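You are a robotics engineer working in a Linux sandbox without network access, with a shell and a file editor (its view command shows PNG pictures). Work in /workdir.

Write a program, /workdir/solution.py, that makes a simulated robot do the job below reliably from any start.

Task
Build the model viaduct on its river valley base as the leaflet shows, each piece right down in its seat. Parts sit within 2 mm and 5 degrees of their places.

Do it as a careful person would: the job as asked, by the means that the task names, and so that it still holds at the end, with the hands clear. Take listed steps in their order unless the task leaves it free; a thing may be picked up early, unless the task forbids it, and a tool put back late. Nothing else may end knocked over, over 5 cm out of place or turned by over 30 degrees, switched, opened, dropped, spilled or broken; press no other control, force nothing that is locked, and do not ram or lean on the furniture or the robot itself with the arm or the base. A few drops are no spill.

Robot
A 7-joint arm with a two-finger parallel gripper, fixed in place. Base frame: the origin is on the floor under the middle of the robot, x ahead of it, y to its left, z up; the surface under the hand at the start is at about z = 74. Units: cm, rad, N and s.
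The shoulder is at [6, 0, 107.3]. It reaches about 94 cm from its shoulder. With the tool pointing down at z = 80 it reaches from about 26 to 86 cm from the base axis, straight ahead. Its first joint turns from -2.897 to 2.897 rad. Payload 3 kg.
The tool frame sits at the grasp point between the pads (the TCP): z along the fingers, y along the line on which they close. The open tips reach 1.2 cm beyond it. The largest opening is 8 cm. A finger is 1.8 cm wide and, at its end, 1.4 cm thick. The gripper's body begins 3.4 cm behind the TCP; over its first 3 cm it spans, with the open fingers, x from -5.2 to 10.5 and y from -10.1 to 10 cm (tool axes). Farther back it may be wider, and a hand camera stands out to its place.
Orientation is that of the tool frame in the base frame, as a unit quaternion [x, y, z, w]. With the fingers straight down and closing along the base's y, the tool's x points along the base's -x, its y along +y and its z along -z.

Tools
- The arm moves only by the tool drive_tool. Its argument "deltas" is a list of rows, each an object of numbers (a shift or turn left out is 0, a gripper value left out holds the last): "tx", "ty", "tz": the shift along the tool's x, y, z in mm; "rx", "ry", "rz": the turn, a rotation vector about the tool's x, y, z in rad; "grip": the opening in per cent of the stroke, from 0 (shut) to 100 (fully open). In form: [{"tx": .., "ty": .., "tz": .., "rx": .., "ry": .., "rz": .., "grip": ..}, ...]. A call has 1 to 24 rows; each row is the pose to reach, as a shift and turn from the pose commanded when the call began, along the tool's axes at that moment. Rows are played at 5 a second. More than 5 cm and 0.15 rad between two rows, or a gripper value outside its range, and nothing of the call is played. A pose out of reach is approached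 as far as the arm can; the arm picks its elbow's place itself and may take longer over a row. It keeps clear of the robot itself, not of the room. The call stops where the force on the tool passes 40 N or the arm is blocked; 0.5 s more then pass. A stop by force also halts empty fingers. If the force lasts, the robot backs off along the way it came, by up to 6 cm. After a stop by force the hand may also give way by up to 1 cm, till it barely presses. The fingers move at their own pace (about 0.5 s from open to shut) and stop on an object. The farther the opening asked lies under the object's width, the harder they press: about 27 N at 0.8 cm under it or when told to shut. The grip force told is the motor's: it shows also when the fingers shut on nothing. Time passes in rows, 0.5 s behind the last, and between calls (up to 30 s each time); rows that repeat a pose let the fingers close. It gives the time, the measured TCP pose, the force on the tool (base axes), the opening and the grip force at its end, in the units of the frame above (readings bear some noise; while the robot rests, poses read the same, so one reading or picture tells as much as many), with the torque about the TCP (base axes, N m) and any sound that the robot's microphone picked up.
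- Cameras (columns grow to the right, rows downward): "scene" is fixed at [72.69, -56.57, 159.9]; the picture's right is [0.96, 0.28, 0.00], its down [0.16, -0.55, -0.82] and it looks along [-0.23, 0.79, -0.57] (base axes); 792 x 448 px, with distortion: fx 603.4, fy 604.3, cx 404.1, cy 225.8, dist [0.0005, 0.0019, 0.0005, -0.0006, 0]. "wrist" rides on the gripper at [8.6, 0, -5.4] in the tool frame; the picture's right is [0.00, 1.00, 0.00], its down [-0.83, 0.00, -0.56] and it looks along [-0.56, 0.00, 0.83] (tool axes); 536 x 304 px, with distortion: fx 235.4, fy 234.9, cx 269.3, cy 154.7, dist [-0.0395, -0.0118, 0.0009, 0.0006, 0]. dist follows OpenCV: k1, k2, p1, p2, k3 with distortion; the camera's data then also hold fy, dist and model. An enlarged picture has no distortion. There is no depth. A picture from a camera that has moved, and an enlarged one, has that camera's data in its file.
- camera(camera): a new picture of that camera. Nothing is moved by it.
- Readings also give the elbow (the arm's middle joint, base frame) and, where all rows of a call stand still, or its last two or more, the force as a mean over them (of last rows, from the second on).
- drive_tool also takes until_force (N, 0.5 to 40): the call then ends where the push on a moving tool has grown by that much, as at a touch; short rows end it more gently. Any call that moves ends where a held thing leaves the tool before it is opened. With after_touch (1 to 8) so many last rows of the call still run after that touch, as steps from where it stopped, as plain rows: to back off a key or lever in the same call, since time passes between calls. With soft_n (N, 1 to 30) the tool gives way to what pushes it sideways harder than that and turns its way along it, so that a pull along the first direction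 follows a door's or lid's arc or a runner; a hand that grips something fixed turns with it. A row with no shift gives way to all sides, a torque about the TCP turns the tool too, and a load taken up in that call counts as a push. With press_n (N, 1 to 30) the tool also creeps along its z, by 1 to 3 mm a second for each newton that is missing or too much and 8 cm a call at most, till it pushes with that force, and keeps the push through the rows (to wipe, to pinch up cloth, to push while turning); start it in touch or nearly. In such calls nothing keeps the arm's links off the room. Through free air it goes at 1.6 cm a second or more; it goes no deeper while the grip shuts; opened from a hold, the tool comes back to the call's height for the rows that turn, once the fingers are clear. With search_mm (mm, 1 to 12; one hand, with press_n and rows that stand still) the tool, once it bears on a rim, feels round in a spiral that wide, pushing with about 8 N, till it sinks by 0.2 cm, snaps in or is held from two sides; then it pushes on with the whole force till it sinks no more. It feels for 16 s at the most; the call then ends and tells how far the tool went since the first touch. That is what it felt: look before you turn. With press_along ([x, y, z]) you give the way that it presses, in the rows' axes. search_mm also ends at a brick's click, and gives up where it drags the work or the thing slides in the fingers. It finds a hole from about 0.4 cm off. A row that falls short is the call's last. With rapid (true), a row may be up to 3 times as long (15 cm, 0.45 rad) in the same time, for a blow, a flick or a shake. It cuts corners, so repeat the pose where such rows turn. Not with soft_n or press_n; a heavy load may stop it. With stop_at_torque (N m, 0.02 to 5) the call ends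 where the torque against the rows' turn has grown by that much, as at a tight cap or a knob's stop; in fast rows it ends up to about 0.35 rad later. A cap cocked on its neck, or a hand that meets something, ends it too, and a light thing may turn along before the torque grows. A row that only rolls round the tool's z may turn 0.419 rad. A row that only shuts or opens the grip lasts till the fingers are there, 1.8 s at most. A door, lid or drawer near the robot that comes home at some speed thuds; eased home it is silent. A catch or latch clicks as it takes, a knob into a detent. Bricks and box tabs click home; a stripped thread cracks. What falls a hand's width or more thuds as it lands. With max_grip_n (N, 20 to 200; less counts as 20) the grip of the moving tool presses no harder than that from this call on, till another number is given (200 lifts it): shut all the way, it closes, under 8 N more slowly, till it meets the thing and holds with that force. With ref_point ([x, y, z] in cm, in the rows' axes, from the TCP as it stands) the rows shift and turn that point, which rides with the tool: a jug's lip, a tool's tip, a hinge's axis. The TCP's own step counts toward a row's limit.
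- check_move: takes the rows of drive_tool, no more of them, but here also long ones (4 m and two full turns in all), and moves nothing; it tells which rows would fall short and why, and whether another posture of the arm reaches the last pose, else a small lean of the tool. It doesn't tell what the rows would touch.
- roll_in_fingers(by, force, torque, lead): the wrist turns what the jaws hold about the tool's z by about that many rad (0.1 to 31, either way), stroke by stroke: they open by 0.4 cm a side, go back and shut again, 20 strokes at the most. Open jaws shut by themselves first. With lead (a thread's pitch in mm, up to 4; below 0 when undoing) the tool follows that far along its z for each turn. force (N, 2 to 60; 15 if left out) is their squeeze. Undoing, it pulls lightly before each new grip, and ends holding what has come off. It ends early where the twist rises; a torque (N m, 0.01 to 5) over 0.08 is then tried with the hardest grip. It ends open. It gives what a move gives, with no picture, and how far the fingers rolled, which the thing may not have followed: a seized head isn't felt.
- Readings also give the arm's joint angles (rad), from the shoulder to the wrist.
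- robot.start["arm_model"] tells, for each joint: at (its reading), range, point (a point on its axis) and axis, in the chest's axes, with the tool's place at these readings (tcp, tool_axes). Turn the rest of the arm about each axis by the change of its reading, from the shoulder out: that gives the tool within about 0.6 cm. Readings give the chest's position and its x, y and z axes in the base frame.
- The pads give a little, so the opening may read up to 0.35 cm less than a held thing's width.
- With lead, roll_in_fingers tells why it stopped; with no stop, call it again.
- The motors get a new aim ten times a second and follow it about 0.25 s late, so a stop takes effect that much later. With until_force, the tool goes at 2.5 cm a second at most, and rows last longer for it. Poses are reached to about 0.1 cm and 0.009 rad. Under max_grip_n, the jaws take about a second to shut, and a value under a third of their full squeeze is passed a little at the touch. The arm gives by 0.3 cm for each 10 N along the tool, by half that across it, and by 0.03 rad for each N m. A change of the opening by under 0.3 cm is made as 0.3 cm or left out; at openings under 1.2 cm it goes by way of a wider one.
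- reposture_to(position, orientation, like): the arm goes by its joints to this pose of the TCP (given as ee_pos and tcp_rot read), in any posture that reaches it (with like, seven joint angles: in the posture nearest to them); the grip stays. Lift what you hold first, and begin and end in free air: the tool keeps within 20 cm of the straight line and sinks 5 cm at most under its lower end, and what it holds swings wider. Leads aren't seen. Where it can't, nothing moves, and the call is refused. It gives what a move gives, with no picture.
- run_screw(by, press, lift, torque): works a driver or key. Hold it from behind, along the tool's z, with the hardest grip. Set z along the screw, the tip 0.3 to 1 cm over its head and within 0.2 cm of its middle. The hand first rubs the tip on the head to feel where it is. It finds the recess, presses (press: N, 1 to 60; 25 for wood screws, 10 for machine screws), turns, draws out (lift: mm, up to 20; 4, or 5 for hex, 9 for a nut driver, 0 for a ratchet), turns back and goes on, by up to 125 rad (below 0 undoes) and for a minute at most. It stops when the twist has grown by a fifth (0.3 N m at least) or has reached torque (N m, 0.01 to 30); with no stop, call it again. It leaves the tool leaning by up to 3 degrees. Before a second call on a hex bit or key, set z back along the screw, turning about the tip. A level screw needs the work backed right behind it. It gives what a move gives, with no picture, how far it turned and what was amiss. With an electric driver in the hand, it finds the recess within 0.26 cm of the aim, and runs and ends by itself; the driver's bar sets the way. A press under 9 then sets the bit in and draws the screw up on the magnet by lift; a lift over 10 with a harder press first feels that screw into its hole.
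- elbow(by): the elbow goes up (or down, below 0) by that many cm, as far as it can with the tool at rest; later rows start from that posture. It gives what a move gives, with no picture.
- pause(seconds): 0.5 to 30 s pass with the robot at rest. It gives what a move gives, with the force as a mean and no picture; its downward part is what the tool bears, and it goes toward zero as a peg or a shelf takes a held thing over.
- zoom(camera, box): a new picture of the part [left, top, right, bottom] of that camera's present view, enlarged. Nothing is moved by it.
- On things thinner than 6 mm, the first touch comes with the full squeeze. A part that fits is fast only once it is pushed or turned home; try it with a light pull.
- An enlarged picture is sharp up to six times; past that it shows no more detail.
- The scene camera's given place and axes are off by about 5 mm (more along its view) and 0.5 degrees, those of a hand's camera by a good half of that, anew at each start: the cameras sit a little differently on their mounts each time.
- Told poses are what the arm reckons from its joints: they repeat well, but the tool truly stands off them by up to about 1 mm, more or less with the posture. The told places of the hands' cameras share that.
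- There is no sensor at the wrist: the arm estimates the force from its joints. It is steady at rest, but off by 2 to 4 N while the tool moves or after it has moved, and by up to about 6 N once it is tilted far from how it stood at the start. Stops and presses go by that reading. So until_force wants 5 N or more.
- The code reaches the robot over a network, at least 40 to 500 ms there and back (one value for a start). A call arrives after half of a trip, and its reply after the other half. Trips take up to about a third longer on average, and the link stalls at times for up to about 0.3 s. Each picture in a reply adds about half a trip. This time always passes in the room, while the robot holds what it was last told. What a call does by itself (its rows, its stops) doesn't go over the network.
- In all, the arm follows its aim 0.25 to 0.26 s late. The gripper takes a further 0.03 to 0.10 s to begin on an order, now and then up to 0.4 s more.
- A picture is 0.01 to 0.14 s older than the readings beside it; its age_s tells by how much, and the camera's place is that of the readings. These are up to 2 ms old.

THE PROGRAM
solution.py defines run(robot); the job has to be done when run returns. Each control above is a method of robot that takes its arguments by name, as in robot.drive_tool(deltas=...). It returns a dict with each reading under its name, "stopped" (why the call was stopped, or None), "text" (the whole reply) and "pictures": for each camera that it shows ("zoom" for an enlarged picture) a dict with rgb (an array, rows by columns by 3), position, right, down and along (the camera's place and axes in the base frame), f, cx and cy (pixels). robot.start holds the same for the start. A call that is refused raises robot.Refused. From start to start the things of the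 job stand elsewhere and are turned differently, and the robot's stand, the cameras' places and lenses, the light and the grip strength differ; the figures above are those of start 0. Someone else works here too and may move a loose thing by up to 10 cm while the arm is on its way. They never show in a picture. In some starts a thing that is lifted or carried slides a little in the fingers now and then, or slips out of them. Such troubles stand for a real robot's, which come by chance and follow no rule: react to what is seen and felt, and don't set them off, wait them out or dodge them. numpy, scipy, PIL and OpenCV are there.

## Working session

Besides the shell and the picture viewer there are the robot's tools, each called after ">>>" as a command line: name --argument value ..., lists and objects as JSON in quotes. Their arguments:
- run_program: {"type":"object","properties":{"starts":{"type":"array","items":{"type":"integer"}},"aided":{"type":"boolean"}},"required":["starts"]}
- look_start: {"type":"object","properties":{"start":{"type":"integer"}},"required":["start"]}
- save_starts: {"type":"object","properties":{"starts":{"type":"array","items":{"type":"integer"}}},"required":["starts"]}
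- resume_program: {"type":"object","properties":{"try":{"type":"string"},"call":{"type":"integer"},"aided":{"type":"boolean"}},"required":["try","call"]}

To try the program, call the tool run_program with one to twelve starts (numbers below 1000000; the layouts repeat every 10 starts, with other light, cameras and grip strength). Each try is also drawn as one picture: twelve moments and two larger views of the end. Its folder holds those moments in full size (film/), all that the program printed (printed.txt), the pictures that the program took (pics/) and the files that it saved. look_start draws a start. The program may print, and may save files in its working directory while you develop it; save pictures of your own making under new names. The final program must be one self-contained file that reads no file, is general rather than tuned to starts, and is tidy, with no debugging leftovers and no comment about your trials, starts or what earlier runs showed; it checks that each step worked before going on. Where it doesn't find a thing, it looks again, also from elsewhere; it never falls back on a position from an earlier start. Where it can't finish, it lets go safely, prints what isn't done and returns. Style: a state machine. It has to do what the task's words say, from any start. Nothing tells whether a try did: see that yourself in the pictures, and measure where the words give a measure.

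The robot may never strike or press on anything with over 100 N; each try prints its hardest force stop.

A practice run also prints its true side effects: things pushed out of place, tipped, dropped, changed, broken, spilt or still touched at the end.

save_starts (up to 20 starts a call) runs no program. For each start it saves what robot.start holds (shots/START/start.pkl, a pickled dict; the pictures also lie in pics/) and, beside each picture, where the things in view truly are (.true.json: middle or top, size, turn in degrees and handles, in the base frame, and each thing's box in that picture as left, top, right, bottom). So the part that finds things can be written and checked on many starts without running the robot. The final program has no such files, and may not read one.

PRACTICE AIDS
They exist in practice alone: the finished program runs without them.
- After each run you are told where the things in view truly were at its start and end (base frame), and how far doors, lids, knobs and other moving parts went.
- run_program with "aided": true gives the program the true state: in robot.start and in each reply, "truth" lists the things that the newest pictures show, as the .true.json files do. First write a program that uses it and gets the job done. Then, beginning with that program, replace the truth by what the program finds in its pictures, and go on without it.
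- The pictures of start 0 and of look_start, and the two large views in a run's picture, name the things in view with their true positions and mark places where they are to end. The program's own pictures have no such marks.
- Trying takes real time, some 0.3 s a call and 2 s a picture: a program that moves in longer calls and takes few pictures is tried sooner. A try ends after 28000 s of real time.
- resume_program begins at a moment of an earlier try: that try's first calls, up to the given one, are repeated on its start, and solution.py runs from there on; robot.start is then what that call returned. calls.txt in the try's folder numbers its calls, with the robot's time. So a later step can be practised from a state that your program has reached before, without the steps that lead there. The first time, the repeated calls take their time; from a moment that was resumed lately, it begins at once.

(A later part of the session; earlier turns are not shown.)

```bash
cd /workdir; python3 dev/q.py 056_start51 "SELECT" 200 | tail -92 | cut -c1-150
```

```text
VERIFY b1 
   L027 pier footing q=0.04 d=[0.02 0.27 -0] r=[-0.0 0.0 0.3] (+2, best 0.06)
   #51 n=2  -> [49.70 24.86 86.43] yaw-73.9 lean54.8 F[0.9 0.2 -1.1] gap0/27  
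   #52 n=2  -> [49.71 24.86 86.43] yaw-73.9 lean54.8 F[0.9 0.2 -1.1] gap4.96/0  
!! SETBACK the pier footing has moved
SEEK b1 
   #53 n=4  -> [49.65 24.95 95.02] yaw-74.1 lean55.0 F[-0.4 -0.3 0.7] gap4.96/0  
   #54 n=2  -> [49.68 24.91 94.99] yaw-74.1 lean55.0 F[-0.4 -0.3 0.6] gap7.96/0  
   #55 n=23  -> [58.93 21.37 96.00] yaw-16.4 lean0.3 F[-1.6 0.6 1.8] gap7.96/0  
   #57 n=18  -> [47.33 14.97 96.05] yaw-106.4 lean0.4 F[-1.6 0.3 0.8] gap7.96/0  
   #59 n=20  -> [41.53 28.18 95.98] yaw153.7 lean0.1 F[0.7 0.1 0.6] gap7.96/0  
   L030 hut q=0.72 d=[-0.03 -0.03 0.01] r=[0.0 0.0 0.1]
   L031 parapet q=0.90 d=[-0.03 0.04 0.01] r=[0.0 0.0 0.1]
   L032 pier footing q=0.01 d=[-0.01 0.01 0.04] r=[-0.0 -0.0 -0.0] (+3, best 0.16 after d=[-0.05 0.01 0.03] r=[-0.0 -0.0 0.0])
   S036
   search pier footing spots=0 views=3: [54.48 26.70 76.21]-162.4TILT90
SELECT b1 
   LOOSE pier fo[54.8 25.2 76.2] lie1 up0
APPROACH b1 pier footing step None at [54.48 26.70 76.19] lean 90 open [4.8 4.8]
   #61 n=24  -> [49.71 26.39 95.96] yaw-71.0 lean0.2 F[-1.2 0.3 0.1] gap4.76/0  
   #62 n=24  -> [54.79 25.18 79.02] yaw13.3 lean0.3 F[-0.4 0.5 0.9] gap4.76/0  
   L037 pier footing q=0.72 d=[0.04 -0.01 0.03] r=[0.0 0.0 0.3]
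GRASP b1 
   #64 n=7 uf8 -> [54.88 25.25 76.24] yaw13.3 lean0.3 F[-1.0 0.6 1.8] gap4.76/0  
   #65 n=2  -> [54.87 25.25 76.23] yaw13.7 lean0.2 F[-1.3 0.4 1.6] gap2.90/34  
   L038 pier footing q=0.47 d=[-0.08 0 -0.03] r=[-0.3 0.1 -0.1] (+3, best 0.47)
CARRY b1 
   #67 n=3  -> [54.83 25.25 77.75] yaw13.7 lean0.2 F[-2.3 -0.6 1.0] gap2.90/34  
   #68 n=24  -> [45.59 51.27 83.09] yaw-101.8 lean0.2 F[-0.7 0.6 0.4] gap2.90/34  
   #69 n=3  -> [44.90 53.06 83.07] yaw-110.1 lean0.1 F[-0.9 0.6 0.8] gap2.90/34  
SET_DOWN b1 
   L042 pier footing q=0.74 d=[0 0 0] r=[0.0 -0.0 -0.0]
   #71 n=6 uf8 -> [44.92 53.10 80.97] yaw-110.6 lean0.6 F[-0.9 1.1 2.5] gap2.90/34  
   #72 n=9 uf8 -> [44.94 53.17 77.25] yaw-110.6 lean0.6 F[0.0 2.4 -2.2] gap2.90/34  
   #73 n=10 uf6 -> [44.94 53.16 77.02] yaw-110.6 lean0.5 F[0.2 2.0 0.2] gap2.90/34 STOP row 6: the force on the tool changed by as much
RELEASE b1 
   #74 n=2  -> [44.94 53.16 77.02] yaw-110.6 lean0.5 F[-0.1 2.0 -0.4] gap4.80/0  
   #75 n=6  -> [44.95 53.20 81.69] yaw-110.6 lean0.5 F[0.6 -0.6 0.9] gap4.80/0  
VERIFY b1 
   L043 pier footing q=0.71 d=[0.06 0.04 0] r=[-0.0 0.0 -0.2]
SELECT b1 
   LOOSE pier fo[45.0 53.2 77.0] lie1 up0
APPROACH b1 pier footing step None at [46.43 52.71 77.02] lean 55 open [6.2 6.2]
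   #78 n=24  -> [43.02 53.96 82.68] yaw164.7 lean32.8 F[0.1 -1.6 1.7] gap6.20/0  
   #79 n=3  -> [42.97 53.96 81.83] yaw159.6 lean35.1 F[-0.4 -0.3 2.2] gap6.20/0  
   L044 pier footing q=0.50 d=[-0.02 0 -0.02] r=[-0.0 0.0 -0.1] (+5, best 0.54)
GRASP b1 
   #81 n=10 uf8 -> [42.92 54.01 77.84] yaw159.6 lean35.3 F[0.3 -0.6 1.3] gap6.20/0  
   #82 n=2  -> [42.95 54.00 77.84] yaw159.9 lean34.8 F[0.2 -1.4 1.0] gap2.82/34  
   L050 pier footing q=0.55 d=[0.02 0.01 -0.02] r=[-0.1 0.1 0.1] (+3, best 0.58)
CARRY b1 
   #84 n=3  -> [42.90 54.04 79.33] yaw159.9 lean34.8 F[0.5 -0.9 -0.4] gap2.82/34  
   #85 n=24  -> [44.22 54.21 85.10] yaw160.2 lean55.1 F[-2.7 -1.2 0.1] gap2.82/34  
SET_DOWN b1 
   L054 pier footing q=0.86 d=[0 0 0.02] r=[0.0 -0.0 -0.0]
   #87 n=6 uf8 -> [44.25 54.21 83.12] yaw160.2 lean55.1 F[-2.1 -1.2 -0.4] gap2.82/35  
   #88 n=9 uf8 -> [44.23 54.19 79.35] yaw160.1 lean55.1 F[-2.4 -0.4 -0.1] gap2.82/34  
   #89 n=10 uf6 -> [44.23 54.20 79.08] yaw160.2 lean55.1 F[-2.7 -0.6 1.0] gap2.82/34 STOP row 6: the force on the tool changed by as mu
RELEASE b1 
   #90 n=2  -> [44.23 54.20 79.08] yaw160.2 lean55.1 F[-2.6 -0.2 0.2] gap6.12/0  
   #91 n=4  -> [44.22 54.16 82.10] yaw160.1 lean55.1 F[-3.7 -0.8 0.9] gap6.12/0  
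VERIFY b1 
   L055 pier footing q=0.68 d=[0.04 -0.03 -0.02] r=[-0.0 -0.0 -0.1] (+1, best 0.68)
SELECT b1 
APPROACH b1 pier footing step 1 at [43.46 54.45 75.40] lean 0 open [5.0 4.4]
   #94 n=24  -> [43.47 54.44 82.83] yaw-113.0 lean1.8 F[-1.6 -1.3 0.3] gap5.02/0  
   #95 n=2  -> [43.45 54.46 81.39] yaw-110.4 lean0.0 F[0.4 -0.9 1.2] gap5.02/0  
   L057 pier footing q=0.83 d=[0 0.06 0] r=[-0.0 0.0 -0.0]
GRASP b1 
   #97 n=10 uf8 -> [43.54 54.55 77.00] yaw-110.4 lean0.2 F[-1.8 0.3 -0.5] gap5.02/0  
   #98 n=2  -> [43.48 54.52 77.05] yaw-110.4 lean0.2 F[-0.9 0.3 -0.3] gap3.14/34  
   L058 pier footing q=0.83 d=[0.01 0 -0.06] r=[-0.5 -0.0 -0.0]
CARRY b1 
   #100 n=3  -> [43.49 54.52 78.51] yaw-110.4 lean0.2 F[-0.6 0.2 -0.2] gap3.15/34  
   #101 n=9  -> [49.24 55.71 81.07] yaw-139.9 lean0.5 F[-0.8 0.3 -0.6] gap3.15/34  
ALIGN b1 
   L059 base q=0.75 d=[-0.04 0 -0.01] r=[0.0 -0.0 0.0]
   L060 pier footing q=0.83 d=[0 0.01 -0] r=[-0.1 -0.0 -0.1]
   #104 n=9 uf9 -> [49.14 55.75 78.35] yaw-139.9 lean0.5 F[-0.6 0.1 0.3] gap3.15/34  
   L061 base q=0.79 d=[0.01 -0.01 -0] r=[-0.0 -0.0 0.0]
   L062 pier footing q=0.82 d=[0 0.01 0] r=[-0.1 -0.0 -0.1]
INSERT b1 
   #107 n=15 uf14.0 -> [49.19 55.72 77.04] yaw-139.9 lean0.5 F[-1.6 1.0 1.1] gap3.15/34 STOP row 15: the force on the tool changed by a
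RELEASE b1 
   #108 n=2  -> [49.20 55.69 77.01] yaw-139.9 lean0.5 F[-0.6 1.0 -0.2] gap4.35/0  
   #109 n=5  -> [49.25 55.66 81.35] yaw-139.9 lean0.5 F[0.1 1.3 1.1] gap4.35/0  
VERIFY b1 
   L063 pier footing q=0.86 d=[0.02 0.02 0.03] r=[0.0 -0.0 -0.0]
   L064 base q=0.65 d=[0.01 0.01 0.01] r=[-0.0 -0.1 -0.0] (+1, best 0.66)
   L066 pier footing q=0.85 d=[0.01 0 -0] r=[0.1 -0.0 -0.0]
SELECT b2 
```

```bash
cd /workdir; cp -r dev dev_bak_056; grep -n "SETBACK\|DROPPED" runs/052_start102/log.txt runs/052_start104/log.txt | cut -c1-120; ls runs/052_start102/snap runs/052_start104/snap | tr '\n' ' '; python3 - <<'E'
import cv2,numpy as np
a=cv2.imread('/workdir/runs/052_start102/film.png')[615:985]; b=cv2.imread('/workdir/runs/052_start104/film.png')[615:985]
cv2.imwrite('/tmp/w.png',np.vstack([a,b]))
E
```

```text
runs/052_start102/log.txt:290:DROPPED abutment row 15 of 36 [ 51.4  52.  106.7]
runs/052_start102/log.txt:291:!! SETBACK the abutment slipped out
runs/052_start102/log.txt:390:!! SETBACK no abutment can be taken
runs/052_start102/log.txt:540:!! SETBACK no abutment can be taken
runs/052_start102/log.txt:686:!! SETBACK no abutment can be taken
runs/052_start104/log.txt:208:DROPPED abutment row 14 of 18 [58.  46.8 95.8]
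runs/052_start104/log.txt:209:!! SETBACK the abutment slipped out
runs/052_start104/log.txt:341:!! SETBACK no abutment can be taken
runs/052_start104/log.txt:463:!! SETBACK no abutment can be taken
runs/052_start104/log.txt:587:!! SETBACK no abutment can be taken
runs/052_start102/snap: 0015_select.pkl 0023_align.pkl 0033_select.pkl 0040_align.pkl 0050_select.pkl 0057_align.pkl 0067_select.pkl 0074_align.pkl 0084_select.pkl 0091_align.pkl 0101_select.pkl 0118_select.pkl 0134_select.pkl 0144_select.pkl 0152_select.pkl 0162_select.pkl 0176_select.pkl 0187_select.pkl 0197_select.pkl 0205_select.pkl 0215_select.pkl 0229_select.pkl 0237_select.pkl 0247_select.pkl 0256_select.pkl 0266_select.pkl  runs/052_start104/snap: 0015_select.pkl 0022_align.pkl 0032_select.pkl 0039_align.pkl 0049_select.pkl 0056_align.pkl 0066_select.pkl 0073_align.pkl 0083_select.pkl 0099_select.pkl 0109_select.pkl 0117_select.pkl 0127_select.pkl 0134_align.pkl 0144_select.pkl 0159_select.pkl 0167_select.pkl 0177_select.pkl 0185_select.pkl 0195_select.pkl 0209_select.pkl 0217_select.pkl 0227_select.pkl 0236_select.pkl 0246_select.pkl 
```

View /tmp/w.png

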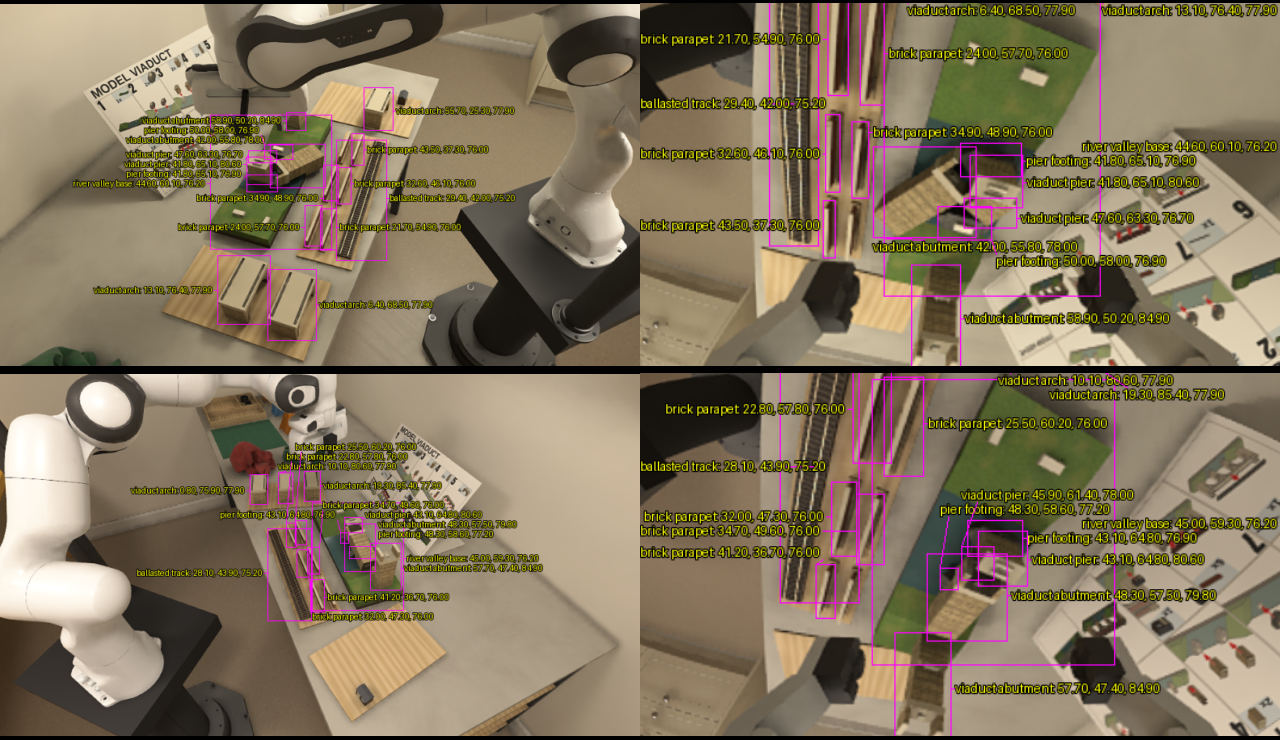

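```bash
cd /workdir; ls; awk 'length>120 {print FILENAME": "FNR}' dev/core.py dev/sight.py dev/kit.py dev/arm.py dev/bench.py dev/builder.py; cat dev/build.sh; cat dev/cfg.sh; wc -l dev/*.py
```

```text
__pycache__
dev
dev_bak_030
dev_bak_039
dev_bak_047
dev_bak_048
dev_bak_056
mont.py
old
pics
runs
shots
solution.py
start0
#!/bin/sh
# build.sh dev|final
cd /workdir/dev
cat core.py sight.py kit.py arm.py bench.py builder.py > ../solution.py
[ "$1" = final ] || cat trailer.py >> ../solution.py
python3 -m py_compile ../solution.py && wc -l ../solution.py
#!/bin/sh
# cfg.sh [RUN SNAP] [extra json]
if [ $# -ge 2 ]; then R="\"resume\":\"$(ls /workdir/runs/$1/snap/$(printf %04d $2)_*.pkl | head -1)\","; X=$3; else R=""; X=$1; fi
echo "{${R}${X:+$X,}\"overlay\":0,\"record\":1,\"joints\":1,\"max_setbacks\":${MAXS:-14}}" > /workdir/dev/cfg.json; cat /workdir/dev/cfg.json; sh /workdir/dev/build.sh dev
   285 dev/arm.py
    57 dev/ba.py
   297 dev/bench.py
   654 dev/builder.py
   293 dev/core.py
   317 dev/core_ba.py
   115 dev/devhook.py
     7 dev/hk_cling.py
    12 dev/hk_dip.py
    19 dev/hk_drop.py
    13 dev/hk_free.py
     4 dev/hk_home.py
    27 dev/hk_rub.py
    27 dev/hk_scatter.py
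    23 dev/hk_stress.py
    19 dev/hk_touch.py
    22 dev/hk_tray.py
   225 dev/kit.py
    10 dev/lasts.py
     7 dev/layouts.py
    12 dev/lg.py
    28 dev/mv.py
    13 dev/ortho.py
    12 dev/ov.py
    74 dev/pmodel.py
    19 dev/q.py
    16 dev/rs.py
     9 dev/rv.py
   394 dev/sight.py
    14 dev/slides.py
    21 dev/snap.py
     5 dev/sub.py
    22 dev/sv.py
    15 dev/sv2.py
    41 dev/tools.py
     7 dev/trailer.py
    13 dev/wire.py
  3148 total
```

```bash
cd /workdir; sh dev/cfg.sh; cat dev/core.py
```

```text
{"overlay":0,"record":1,"joints":1,"max_setbacks":14}
2155 ../solution.py
from collections import Counter, namedtuple
from functools import lru_cache
from itertools import chain, islice, product

import numpy as np
import cv2
from numpy.lib.stride_tricks import sliding_window_view
from numpy.linalg import inv as inverse
from scipy.linalg import eigh
from scipy.ndimage import gaussian_filter1d, grey_dilation
from scipy.spatial import ConvexHull
from scipy.spatial.transform import Rotation

# ---------------------------------------------------------------- rigid motions

UP = np.array([0.0, 0.0, 1.0])


def pose(position=(0, 0, 0), rotation=None):
    matrix = np.eye(4)
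    matrix[:3, 3] = position
    if rotation is not None:
        matrix[:3, :3] = rotation
    return matrix


def turn(vector):
    return Rotation.from_rotvec(vector).as_matrix()


def turn_vector(rotation):
    return Rotation.from_matrix(rotation).as_rotvec()


def turn_onto(source, target):
    return Rotation.align_vectors([target], [source])[0].as_matrix()


def flat_pose(x, y, z, yaw=0.0):
    return pose((x, y, z), turn(UP * yaw))


def apply(matrix, points):
    return np.asarray(points, float) @ matrix[:3, :3].T + matrix[:3, 3]


def twist_pose(twist):
    return pose(twist[:3], turn(twist[3:]))


def pose_twist(matrix):
    return np.r_[matrix[:3, 3], turn_vector(matrix[:3, :3])]


def yaw_of(matrix):
    return np.arctan2(matrix[1, 0], matrix[0, 0])


def offset(first, second, points=((0, 0, 0), (5, 0, 0), (0, 5, 0)), axes=3):
    """How far apart two poses put the same points, at most. With two axes, height does not count."""
    return np.linalg.norm((apply(first, points) - apply(second, points))[:, :axes], axis=1).max()


def unit(vector):
    return np.asarray(vector, float) / max(np.linalg.norm(vector), 1e-9)


# ---------------------------------------------------------------- shapes

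COLOURS = {
    "pale": (195, 170, 128), "stone": (152, 123, 82), "granite": (105, 92, 73), "slate": (81, 71, 60),
    "timber": (105, 80, 53), "door": (255, 214, 150), "glass": (200, 195, 164), "brick": (120, 74, 49),
    "grass": (104, 112, 53), "water": (78, 91, 76), "soil": (70, 54, 38), "wood": (174, 139, 92),
    "table": (174, 153, 124), "ballast": (100, 81, 60), "rail": (232, 201, 151),
    "slot": (77, 66, 47), "rubber": (65, 58, 46), "metal": (200, 178, 149),
}
MATERIALS = list(COLOURS)


class Shape:
    """A union of convex solids, each given as (corner points, material)."""

    def __init__(self, solids):
        self.points = np.vstack([points for points, _ in solids])
        self.faces, normals, materials, edges, buried, first = [], [], [], [], [], 0
        hulls = [ConvexHull(points) for points, _ in solids]
        self.bounds = [hull.equations for hull in hulls]
        self.centroid = np.average([hull.points.mean(axis=0) for hull in hulls], 0, [hull.volume for hull in hulls])
        for (points, material), planes in zip(solids, self.bounds):
            owners = {}
            for index in np.unique(np.round(planes, 4) + 0.0, axis=0, return_index=True)[1]:
                normal, offset = planes[index, :3], planes[index, 3]
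                ring = np.flatnonzero(np.abs(points @ normal + offset) < 1e-4)
                spokes = points[ring] - points[ring].mean(axis=0)
                ring = ring[np.argsort(np.arctan2(np.cross(spokes[0], spokes) @ normal, spokes @ spokes[0]))] + first
                for ends in zip(ring, np.roll(ring, 1)):
                    owners.setdefault(tuple(sorted(ends)), []).append(len(self.faces))
                skin = self.points[ring] * 0.99 + self.points[ring].mean(axis=0) * 0.01 + normal * 1e-3
                buried.append(any((skin @ other[:, :3].T + other[:, 3] < 1e-4).all() for other in self.bounds))
                self.faces.append(ring)
                normals.append(normal)
                materials.append(MATERIALS.index(material))
            edges += [ends + tuple(faces) for ends, faces in owners.items() if len(faces) == 2]
            first += len(points)
        self.normals, self.materials, self.edges = np.array(normals), np.array(materials), np.array(edges)
        self.exposed = ~np.array(buried)
        self.edges = self.edges[self.exposed[self.edges[:, 2:]].any(axis=1)]
        self.anchors = np.array([ring[0] for ring in self.faces])
        self.low, self.high = self.points.min(axis=0), self.points.max(axis=0)
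        self.centre = (self.low + self.high) / 2
        self.hull = self.points[ConvexHull(self.points).vertices]
        self.radius = np.linalg.norm(self.hull - self.centre, axis=1).max()

    def grounded(self, down):
        """The pose in which the shape touches level ground with one side down, its weight over the origin."""
        lying = pose(rotation=turn_onto(down, -UP)) @ pose(-self.centroid)
        return pose(-UP * apply(lying, self.hull)[:, 2].min()) @ lying

    def rests(self, steadiness):
        """Yields the grounded poses in which it takes some tilt without toppling."""
        for lying in map(self.grounded, np.unique(np.round(ConvexHull(self.hull).equations[:, :3], 4) + 0.0, axis=0)):
            corners, height = apply(lying, self.hull), apply(lying, self.centroid)[2]
            if ConvexHull(corners[corners[:, 2] < 0.03, :2]).equations[:, 2].max() < -steadiness * height:
                yield lying

    def skin(self, spacing):
        """Points that cover the outer faces."""
        points = []
        for face in np.flatnonzero(self.exposed):
            ring = self.points[self.faces[face]]
            for b, c in zip(ring[1:], ring[2:]):
                count = int(np.linalg.norm([b - ring[0], c - ring[0], c - b], axis=1).max() / spacing) + 1
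                i, j = np.tril_indices(count + 1)
                points.append(ring[0] + np.outer(i - j, b - ring[0]) / count + np.outer(j, c - ring[0]) / count)
        points = np.vstack([self.hull] + points)
        kept = np.unique(np.round(points / spacing), axis=0, return_index=True)[1]
        return np.vstack([self.hull, points[kept]])


class Body:
    def __init__(self, shape, place):
        self.shape, self.pose = shape, place

    @property
    def middle(self):
        return apply(self.pose, self.shape.centre)

    @property
    def corners(self):
        return apply(self.pose, self.shape.hull)

    def distance(self, points, limit=4.0):
        """How far points lie outside the body (negative inside), up to the limit."""
        local = apply(inverse(self.pose), points)
        result = np.full(len(local), limit)
        near = np.flatnonzero(((local > self.shape.low - limit) & (local < self.shape.high + limit)).all(axis=1))
        for planes in self.shape.bounds if len(near) else ():
            result[near] = np.minimum(result[near], (local[near] @ planes[:, :3].T + planes[:, 3]).max(axis=1))
        return result


def loft(*levels):
    """Corners of stacked rectangles, each (middle x, middle y, length, width, z)."""
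    return np.array([(x + i * dx / 2, y + j * dy / 2, z)
                     for x, y, dx, dy, z in levels for i in (-1, 1) for j in (-1, 1)], float)


def block(x, y, dx, dy, bottom, top):
    return loft((x, y, dx, dy, bottom), (x, y, dx, dy, top))


def peg(x, y, dx, dy, bottom, height, bevel):
    top = bottom + height
    return loft((x, y, dx, dy, bottom), (x, y, dx, dy, top - bevel), (x, y, dx - 2 * bevel, dy - 2 * bevel, top))


def extrude(outline, axis, start, end):
    return np.array([np.insert(np.array(corner, float), axis, level) for corner in outline for level in (start, end)])


# ---------------------------------------------------------------- pictures

GAMMA = 2.2
FEATURE_MIX = np.array([[0.33, 2.2, 0.6], [0.45, -2.2, 0.6], [0.22, 0.0, -1.2]])


def features(rgb):
    """Log brightness and two stressed log colour ratios: their steps ignore exposure and colour cast."""
    return np.log(np.maximum(rgb, 0) + 14.0) @ FEATURE_MIX


ALBEDO = features(np.array(list(COLOURS.values())))
TOP_LIGHT, FRONT_LIGHT = np.array([0.0, -0.04, -0.06]), np.array([0.43, 0.03, 0.02])


class View:
    """An undistorted picture and its camera. `screens` are the fingers, where they hide part of it."""

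    def __init__(self, rgb, focal, centre, camera):
        self.rgb = rgb.astype(np.float32)
        self.height, self.width = rgb.shape[:2]
        self.f, self.centre, self.pose = focal, np.array(centre, float), camera
        self.screens = []

    def local(self, points):
        return (points - self.pose[:3, 3]) @ self.pose[:3, :3]

    def pixels(self, local):
        return local[..., :2] / np.maximum(local[..., 2:], 0.5) * self.f + self.centre

    def project(self, points):
        return self.pixels(self.local(points))

    def inside(self, pixels, margin=0):
        return ((pixels >= margin) & (pixels <= np.array([self.width, self.height]) - 1 - margin)).all(axis=-1)

    def crop(self, ends):
        """Cuts line segments down to their parts in the picture; those outside shrink to points."""
        corners = self.rays(np.array([(0, 0), (1, 0), (1, 1), (0, 1)]) * (self.width - 1.0, self.height - 1.0))
        first, last = (self.local(ends) @ np.cross(corners, np.roll(corners, -1, axis=0)).T).transpose(1, 0, 2)
        crossing = first / np.where(first == last, 1e-9, first - last)
        enter = np.where(first < 0, np.where(last < 0, 1, crossing), 0).max(axis=1)
        leave = np.maximum(np.where(last < 0, crossing.clip(0, 1), 1).min(axis=1), enter)
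        return ends[:, :1] + np.column_stack([enter, leave])[..., None] * np.diff(ends, axis=1)

    def rays(self, pixels):
        return np.concatenate([(pixels - self.centre) / self.f, np.ones_like(pixels[..., :1])], axis=-1)


def sample(image, pixels):
    """Bilinear values of an image at a two-dimensional array of pixel positions."""
    return cv2.remap(image, pixels.astype(np.float32), None, cv2.INTER_LINEAR, borderMode=cv2.BORDER_REPLICATE)


def clip_near(polygon, near=1.0):
    kept = []
    for a, b in zip(polygon, np.roll(polygon, -1, axis=0)):
        if a[2] >= near:
            kept.append(a)
        if (a[2] >= near) != (b[2] >= near):
            kept.append(a + (b - a) * (near - a[2]) / (b[2] - a[2]))
    return np.array(kept)


class Rendering:
    """Which face of which body each pixel of a view should show. Face 0 is the backdrop."""

    def __init__(self, view, bodies, backdrop="table"):
        self.view = view
        self.labels = np.zeros((view.height, view.width), np.int32)
        nearness = np.zeros(self.labels.shape, np.float32)
        across = ((np.arange(view.width) - view.centre[0]) / view.f).astype(np.float32)
        down = ((np.arange(view.height) - view.centre[1]) / view.f).astype(np.float32)[:, None]
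        planes, normals, materials = [np.zeros((1, 3))], [UP[None]], [[MATERIALS.index(backdrop)]]
        self.first, count = {}, 1
        size = np.array([view.width, view.height])
        for body in list(bodies) + view.screens:
            shape = body.shape
            local = view.local(apply(body.pose, shape.points))
            pixels = view.pixels(local)
            normal = shape.normals @ body.pose[:3, :3].T
            facing = normal @ view.pose[:3, :3]
            offset = np.einsum("ij,ij->i", facing, local[shape.anchors])
            plane = facing / np.where(np.abs(offset) < 1e-6, 1e-6, offset)[:, None]
            in_view = local[:, 2].max() > 1 and (pixels.max(axis=0) >= 0).all() and (pixels.min(axis=0) < size).all()
            for face in np.flatnonzero(shape.exposed & (offset < -0.05)) if in_view else ():
                ring = shape.faces[face]
                if local[ring, 2].max() <= 1:
                    continue
                outline = pixels[ring] if local[ring, 2].min() >= 1 else view.pixels(clip_near(local[ring]))
                x0, y0 = np.maximum(outline.min(axis=0), 0).astype(int)
                x1, y1 = np.minimum(outline.max(axis=0) + 2, size).astype(int)
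                if x1 <= x0 or y1 <= y0:
                    continue
                mask = np.zeros((y1 - y0, x1 - x0), np.uint8)
                cv2.fillConvexPoly(mask, np.round((outline - (x0, y0)) * 16).astype(np.int32), 1, cv2.LINE_8, 4)
                a, b, c = plane[face].astype(np.float32)
                depth = np.minimum(a * across[x0:x1] + b * down[y0:y1] + c, 1 / max(local[ring, 2].min(), 1))
                nearer = (mask > 0) & (depth > nearness[y0:y1, x0:x1])
                nearness[y0:y1, x0:x1][nearer] = depth[nearer]
                self.labels[y0:y1, x0:x1][nearer] = count + face
            self.first[body] = count
            count += len(shape.faces)
            planes.append(plane)
            normals.append(normal)
            materials.append(shape.materials)
        self.planes, self.normals, self.materials = np.vstack(planes), np.vstack(normals), np.concatenate(materials)
        facing = (-self.normals @ view.pose[:3, 2:3]).clip(0)
        self.features = ALBEDO[self.materials] + self.normals[:, 2:] * TOP_LIGHT + facing * FRONT_LIGHT

    def at(self, pixels):
        x, y = np.round(pixels).astype(int).transpose(pixels.ndim - 1, *range(pixels.ndim - 1))
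        return self.labels[y.clip(0, self.view.height - 1), x.clip(0, self.view.width - 1)]
```

```bash
cd /workdir; cat dev/builder.py | head -340
```

```text
# ---------------------------------------------------------------- the state machine

# Where the hand camera looks from, in the base's frame: the point looked at, camera yaw and lean in degrees.
STATIONS = [(-28, -6, 290, 0), (-14, -6, 345, 12), (0, -10, 270, -15), (14, -6, 195, 0),
            (34, -8, 230, 12), (34, -8, 310, 0)]

# The ways in which a pose may be off, as shifts and turns, the likeliest first.
LYING = np.array([(0.3, 0.3, 0.06, 0.003, 0.003, 0.03), (1.2, 1.2, 0.06, 0.003, 0.003, 0.12),
                  (0.5, 0.5, 0.25, 0.08, 0.08, 0.05)])
PROPPED = np.maximum(LYING, (0, 0, 0.2, 0.03, 0.03, 0))
STANDING = np.array([(0.12, 0.12, 0.08, 0.003, 0.003, 0.005), (0.5, 0.5, 0.08, 0.003, 0.003, 0.02)])
PUSHED_ASIDE = np.vstack([STANDING, (1.8, 1.8, 0.08, 0.003, 0.003, 0.075)])
SEATED = np.array([(0.15, 0.15, 0.2, 0.02, 0.02, 0.02), (0.6, 0.6, 0.8, 0.08, 0.08, 0.08)])
GRIPPED = np.array([(0.08, 0.07, 0.06, 0.012, 0.008, 0.012), (0.3, 0.07, 0.4, 0.012, 0.05, 0.012)])
HELD = np.array([(0.03, 0.05, 0.2, 0.012, 0.008, 0.012), (0.03, 0.05, 0.7, 0.012, 0.008, 0.012),
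                 (0.06, 0.05, 0.1, 0.012, 0.06, 0.012), (0.6, 0.07, 1.5, 0.012, 0.12, 0.012)])
SHAKEN = np.vstack([(0.1, 0.05, 0.3, 0.012, 0.05, 0.012), HELD[[0, 3]]])

PUSH = 14.0
# A part's way in between two neighbours: its leading end's shift towards them and height over them, and its tilt.
DIP = [(-0.15, 0.4, 0.045), (-0.3, 0.4, 0.09), (-0.3, 0.1, 0.09), (-0.3, -0.25, 0.09), (-0.3, -0.55, 0.09),
       (-0.3, -0.55, 0.09), (-0.08, -0.55, 0.09), (0.16, -0.55, 0.09), (0.16, -0.55, 0.09), (0.16, -0.55, 0.06),
       (0.16, -0.55, 0.03), (0.16, -0.55, 0), (0.16, -0.55, 0), (0, -0.8, 0)]
RETRY_SHIFTS = 0.08 * np.array([(0, 0, 0), (0, 0, 0), (0, 1, 0), (0, -1, 0), (1, 0, 0), (-1, 0, 0)])


class Builder:
    """Each state is a method that does one thing, checks it and returns the state that follows."""

    def __init__(self, robot):
        self.arm = Arm(robot)
        self.cameras = Cameras(robot, self.arm)
        self.bench = Bench(self.arm)
        self.job, self.carrying = None, False
        self.last_seen, self.searches = {}, 0
        self.surveyed = self.door_known = False
        self.setbacks, self.fresh_starts = Counter(), Counter()

    def run(self):
        state = self.find_base
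        while state:
            state = self.advance(state)

    def advance(self, state):
        try:
            return state()
        except (self.arm.robot.Refused, ValueError) as error:
            print(f"Cannot {state.__name__.replace('_', ' ')}: {error}")
            return None if state == self.give_up else self.start_afresh

    def setback(self, reason, limit, state):
        """Goes on with a state, unless the same thing has gone wrong too often for the present step."""
        key = reason, len(self.bench.built)
        self.setbacks[key] += 1
        print(f"After {len(self.bench.built)} pieces: {reason}.")
        return state if self.setbacks[key] <= limit else self.start_afresh

    def lose(self, part, reason, where=None):
        """Forgets a part, so that it is looked for round its last place or another point."""
        self.bench.loose.remove(part)
        self.last_seen[part.kind] = part.middle if where is None else where.copy()
        self.carrying, self.searches = False, 0
        self.door_known &= part.kind is not HUT
        return self.setback(f"the {part.kind.name} {reason}", 5, self.seek)

    def slipped_out(self):
        return self.lose(self.job.part, "slipped out", self.arm.tool[:3, 3])

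    # ---- moving

    def outline(self, tool):
        """Points on the hand and on what it carries, with the tool at a pose."""
        points = [PALM_SKIN, finger_skin(self.arm.gap)]
        if self.carrying:
            points.append(apply(self.job.held, self.job.part.kind.skin))
        return apply(tool, np.vstack(points))

    def above(self, tool, margin):
        obstacles = self.bench.others(self.job.part if self.carrying else None)
        return raised(tool, max(0.0, self.bench.headroom(self.outline(tool), obstacles, margin)))

    def rise_to(self, height):
        """Lifts the empty hand to at least a height over the table, and opens it."""
        arm = self.arm
        arm.move(arm.within_reach(raised(arm.aim, max(0.0, TABLE + height - arm.aim[2, 3]))))
        arm.set_opening(STROKE)

    def travel(self, goal, opening=None):
        """Goes to a pose over everything in between, and by a wider way if cut short.

        The empty hand stays high, since things may have been moved; a load is lifted no higher than it has to be."""
        arm = self.arm
        for margin, spare in ((2.5, 0.7), (6.0, 4.0)):
            way = arm.way(arm.aim, goal, lambda place: self.above(place, margin)[2, 3], 0.7 * self.carrying, spare)
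            if arm.follow(way, opening):
                return True
            if self.carrying and self.dropped():
                break
        return False

    def target(self):
        job = self.job
        return job.goal if job.step is None else self.bench.base.pose @ job.goal

    def hover(self, height, aside=0.0):
        """The tool pose that holds the part over its goal, shifted along the viaduct by `aside`."""
        shift = (aside, 0, height) + RETRY_SHIFTS[self.job.part.tries % len(RETRY_SHIFTS)]
        return pose(self.bench.base.pose[:3, :3] @ shift) @ self.target() @ inverse(self.job.held)

    def height_left(self):
        return (self.arm.tool @ self.job.held - self.target())[2, 3]

    def dropped(self):
        return not self.arm.holds(self.job.grip.width)

    # ---- looking

    def pictures_of(self, points):
        return [self.cameras.look("wrist"), self.cameras.look("wrist", points)]

    def tour(self, tools):
        """Pictures of the hand camera from some poses, taken in the handier order."""
        if offset(tools[-1], self.arm.tool) < offset(tools[0], self.arm.tool):
            tools = tools[::-1]
        views = []
        for tool in tools:
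            self.travel(self.above(tool, 2.5))
            views.append(self.cameras.look("wrist"))
        return views

    def close_look(self, points, camera_yaw):
        """Pictures of some points, slantwise from one side."""
        views = self.tour([self.cameras.aimed(points.mean(axis=0), camera_yaw, 0.2, 6)])
        return views + [self.cameras.look("wrist", points)]

    def look_from_all_round(self, point, height=21, sides=(-55, 45, 135)):
        """Pictures of the table round a point, from sides that are given in degrees off the way to the shoulder."""
        middle, inward = np.r_[point[:2], TABLE + 1], np.arctan2(*(self.arm.shoulder - point)[1::-1])
        self.rise_to(height)
        return self.tour([self.cameras.aimed(middle, inward + np.radians(side), 0.0, height) for side in sides])

    def refit_part(self, views, part, frame=None, scale=1.0):
        level = part.level
        frame = flat_pose(*part.middle, yaw_of(part.pose)) if frame is None else frame
        found = refit(views, [part], self.bench.things, frame, (LYING if level else PROPPED) * scale, 0.35)
        if found and not (level and part.level):
            self.bench.bed(part)
        return found

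    def refit_model(self, views, frame, priors=STANDING):
        return refit(views, self.bench.model, self.bench.things, frame, priors)

    def calibrate(self, views):
        self.cameras.correct("wrist", calibrate(views, self.bench.things, self.cameras.correction["wrist"]))

    # ---- taking stock

    def find_base(self):
        arm, bench = self.arm, self.bench
        spots = spots_in(flat_pose(*arm.shoulder[:2], TABLE), 176, 176, 1.5)
        spots = spots[np.abs(np.linalg.norm(spots[:, :2] - arm.shoulder[:2], axis=1) - 60) < 28]
        for camera in ("scene", "wrist"):
            places = upright_at("table", spots, all_yaws(BASE))
            for base in search([self.cameras.look(camera)], BASE, [], places, least=0.35):
                reverse = bench.built and base.pose[:3, 0] @ bench.base.pose[:3, 0] < 0
                bench.base = base
                bench.lay_flat(base.pose @ HALF_TURN if reverse else base.pose)
                return self.survey
        return self.setback("the base is not to be seen", 4, self.look_round)

    def look_round(self):
        """Swings the hand aside, high over the table, which gives both cameras a new view."""
        arm, tries = self.arm, sum(self.setbacks.values())
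        self.rise_to(36)
        bearing = np.arctan2(*(arm.aim[:2, 3] - arm.shoulder[:2])[::-1]) + 0.35 * tries * (-1) ** tries
        place = np.r_[arm.shoulder[:2] + 48 * np.array([np.cos(bearing), np.sin(bearing)]), TABLE + 36]
        arm.move(pose(place, tool_axes(bearing + np.pi)))
        return self.find_base

    def survey(self):
        """Finds the base exactly, then the trays and the pieces on them."""
        bench, height = self.bench, 24 + 3 * self.fresh_starts[len(self.bench.built)]
        self.rise_to(height)
        bench.trays, bench.loose = [], []
        origin = bench.base.pose
        views = self.tour([self.cameras.aimed(apply(origin, (x, y, 0)), yaw_of(origin) + np.radians(yaw),
                                              np.radians(lean), height) for x, y, yaw, lean in STATIONS])
        locate(views, bench.model, [], origin, STANDING[0] * (7, 7, 3, 1, 1, 5))
        bench.lay_flat(bench.base.pose)
        self.calibrate(views)
        if not self.refit_model(views, origin):
            self.cameras.correction["wrist"] = np.eye(4)
            return self.setback("the base is not to be seen", 4, self.look_round)
        if not bench.built and turn_to_fit(views, Part(BASE, bench.base.pose), [], 0.05):
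            bench.lay_flat(bench.base.pose @ HALF_TURN)
            return self.setback("the base's front is in doubt", 2, self.survey)
        spots = spots_in(bench.base.pose @ flat_pose(0, -8, 0), 110, 50, 1.5)
        for tray_kind, kinds in TRAYS.items():
            best, places = [], upright_at("table", spots, all_yaws(tray_kind))
            guesses = search(views, tray_kind, bench.things, places, 3, least=0.2)
            for tray, end in product(guesses, tray_kind.ends):
                best = max(best, self.search_tray(views, Part(tray_kind, tray.pose @ end)), key=len)
                if len(best) > sum(map(bench.missing, kinds)):
                    break
            if best:
                bench.trays.append(best[0])
                bench.loose += best[1:]
                spots = spots[best[0].distance(spots, 6.0) > 5]
        self.calibrate(views)
        self.surveyed, self.door_known, self.searches = True, False, 0
        return self.select

    def search_tray(self, views, tray):
        """The tray, followed by the pieces that stand square on it."""
        found = [tray]
        for kind in filter(self.bench.missing, TRAYS[tray.kind]):
            if kind is PARAPET:
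                spots = apply(tray.pose, [(x, y, TRAY) for x, y in HOLDERS])
            else:
                play = tray.shape.high - kind.shape.high * (kind is TRACK)
                spots = spots_in(raised(tray.pose, TRAY), *play[:2] * 2, kind.grain)
            places = upright_at("wood", spots, yaw_of(tray.pose) + np.arange(2 if kind.reversible else 4) * np.pi / 2)
            found += search(views, kind, self.bench.things + found, places, self.bench.missing(kind))
        return found

    def seek(self):
        """Looks for missing pieces, in whatever way they lie, in widening circles and from new sides."""
        bench, step = self.bench, self.bench.next_step
        kind = next(filter(bench.missing, PIECES))
        home = (bench.tray_of(kind) or bench.base).middle
        last = self.last_seen.get(kind, home)
        circles = [(last, 14, 21), (last, 22, 24), (home, 22, 24), (bench.base.middle, 32, 29)]
        middle, radius, height = circles[self.searches]
        sides = (-55, 45, 135) if self.searches % 2 == 0 else (-80, 0, 90, 165)
        views = self.look_from_all_round(middle, height, sides)
        for part in list(bench.loose):
            near = np.linalg.norm((part.middle - middle)[:2]) < radius
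            if near and showing(views, part, bench.things) > 20 and not self.refit_part(views, part):
                bench.loose.remove(part)
                self.last_seen[part.kind] = part.middle
        part = self.try_place(views, LEAFLET[step][0], bench.seat(step))
        if part and offset(part.pose, bench.seat(step), part.shape.hull) < 0.25:
            bench.enter(part, step)
        if self.job:
            self.try_place(views, self.job.part.kind, self.job.origin)
        for kind in filter(bench.missing, PIECES):
            places = bench.places_to_fall(kind, middle, radius)
            for part in search(views, kind, bench.things, places, bench.missing(kind), tilt=0.05):
                bench.bed(part)
                bench.loose.append(part)
        self.searches += 1
        return self.select

    def try_place(self, views, kind, place):
        """Looks for a missing piece at a likely place. Gives the piece, or None."""
        bench, guess = self.bench, Part(kind, place)
        if bench.missing(kind) and refit(views, [guess], bench.things, place, SEATED, SEEN):
            if not guess.overlaps(bench.loose):
                bench.loose.append(guess)
                return guess
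        return None

    def look_at_door(self):
        """Tells the hut's front from its back."""
        hut = next(part for part in self.bench.loose if part.kind is HUT)
        if apply(inverse(hut.pose), self.arm.shoulder)[1] < 0:
            hut.pose = hut.pose @ HALF_TURN
        views = self.close_look(hut.corners, yaw_of(hut.pose) + np.pi / 2)
        if not self.refit_part(views, hut):
            return self.lose(hut, "is not where it was")
        door, wall = brightness(views[-1], apply(hut.pose @ HALF_TURN, DOOR_AND_WALL))
        if door > wall + 0.3:
            hut.pose = hut.pose @ HALF_TURN
        self.door_known = True
        return self.select

    # ---- taking a piece

    def select(self):
        bench, step = self.bench, self.bench.next_step
        if self.fresh_starts[len(bench.built)] > 2 and not self.surveyed:
            return self.give_up
        if self.arm.wound_up:
            self.rise_to(34)
            self.arm.unwind()
        if not self.surveyed:
            return self.survey if bench.base else self.find_base
        if step is None:
            return self.last_look
        if self.searches < 4 and any(map(bench.missing, PIECES)):
            return self.seek
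        kind = LEAFLET[step][0]
        if kind is HUT and not self.door_known and any(part.lie == 0 for part in bench.loose):
            return self.look_at_door
        self.job = bench.plan(step)
        if not self.job:
            return self.push_free
        return self.look_at_end if self.job.part.kind is TRACK else self.approach

    def push_free(self):
        """Pushes a part for which the hand has no room into the open, with the jaws shut."""
        arm, step = self.arm, self.bench.next_step
        push = self.bench.into_the_open(step)
        if not push:
            return self.setback(f"no {LEAFLET[step][0].name} can be taken", 0, self.select)
        part, tool, shift = push
        if self.travel(self.above(tool, 1.8), 0) and arm.move(tool, 0.65, until_force=8):
            arm.slide(shift, 0.5, until_force=8)
            arm.slide(-0.4 * unit(shift))
        arm.move(self.above(arm.aim, 1.8), 1.5)
        return self.lose(part, "had to be pushed free", part.middle + shift)

    def look_at_end(self):
        """Finds where the long track lies lengthwise."""
        part = self.job.part
        tool = pose(part.middle, (part.pose @ self.job.grip.tool)[:3, :3])
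        views = self.tour([self.above(raised(tool @ pose((17, 0, 0)), 7.8), 2.5)])
        end = pose(apply(tool, (19, 0, 0)), part.pose[:3, :3])
        if not self.refit_part(views, part, end, (3, 1, 1, 1, 0.3, 0.3)):
            return self.lose(part, "is not where it was")
        return self.approach

    def approach(self):
        """Hovers over the part and looks whether it lies where, and which way round, it is thought to.

        A part that does not stand out from there is looked at from other sides."""
        job, part = self.job, self.job.part
        aim = part.in_jaws(job.grip) @ job.grip.tool
        if not self.travel(self.above(aim, 1.8), job.taking):
            return self.setback("the way is blocked", 2, self.select)
        views = [self.cameras.look("wrist", part.corners, 2.0)]
        if not self.refit_part(views, part):
            views = self.look_from_all_round(part.middle)
            if not (self.refit_part(views, part) and self.travel(self.above(aim, 1.8), job.taking)):
                return self.lose(part, "is not where it was")
        if part.kind is ABUTMENT:
            turn_to_fit(views, part, self.bench.things, 0.08)
        if offset(part.in_jaws(job.grip) @ job.grip.tool, aim) > 0.6:
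```

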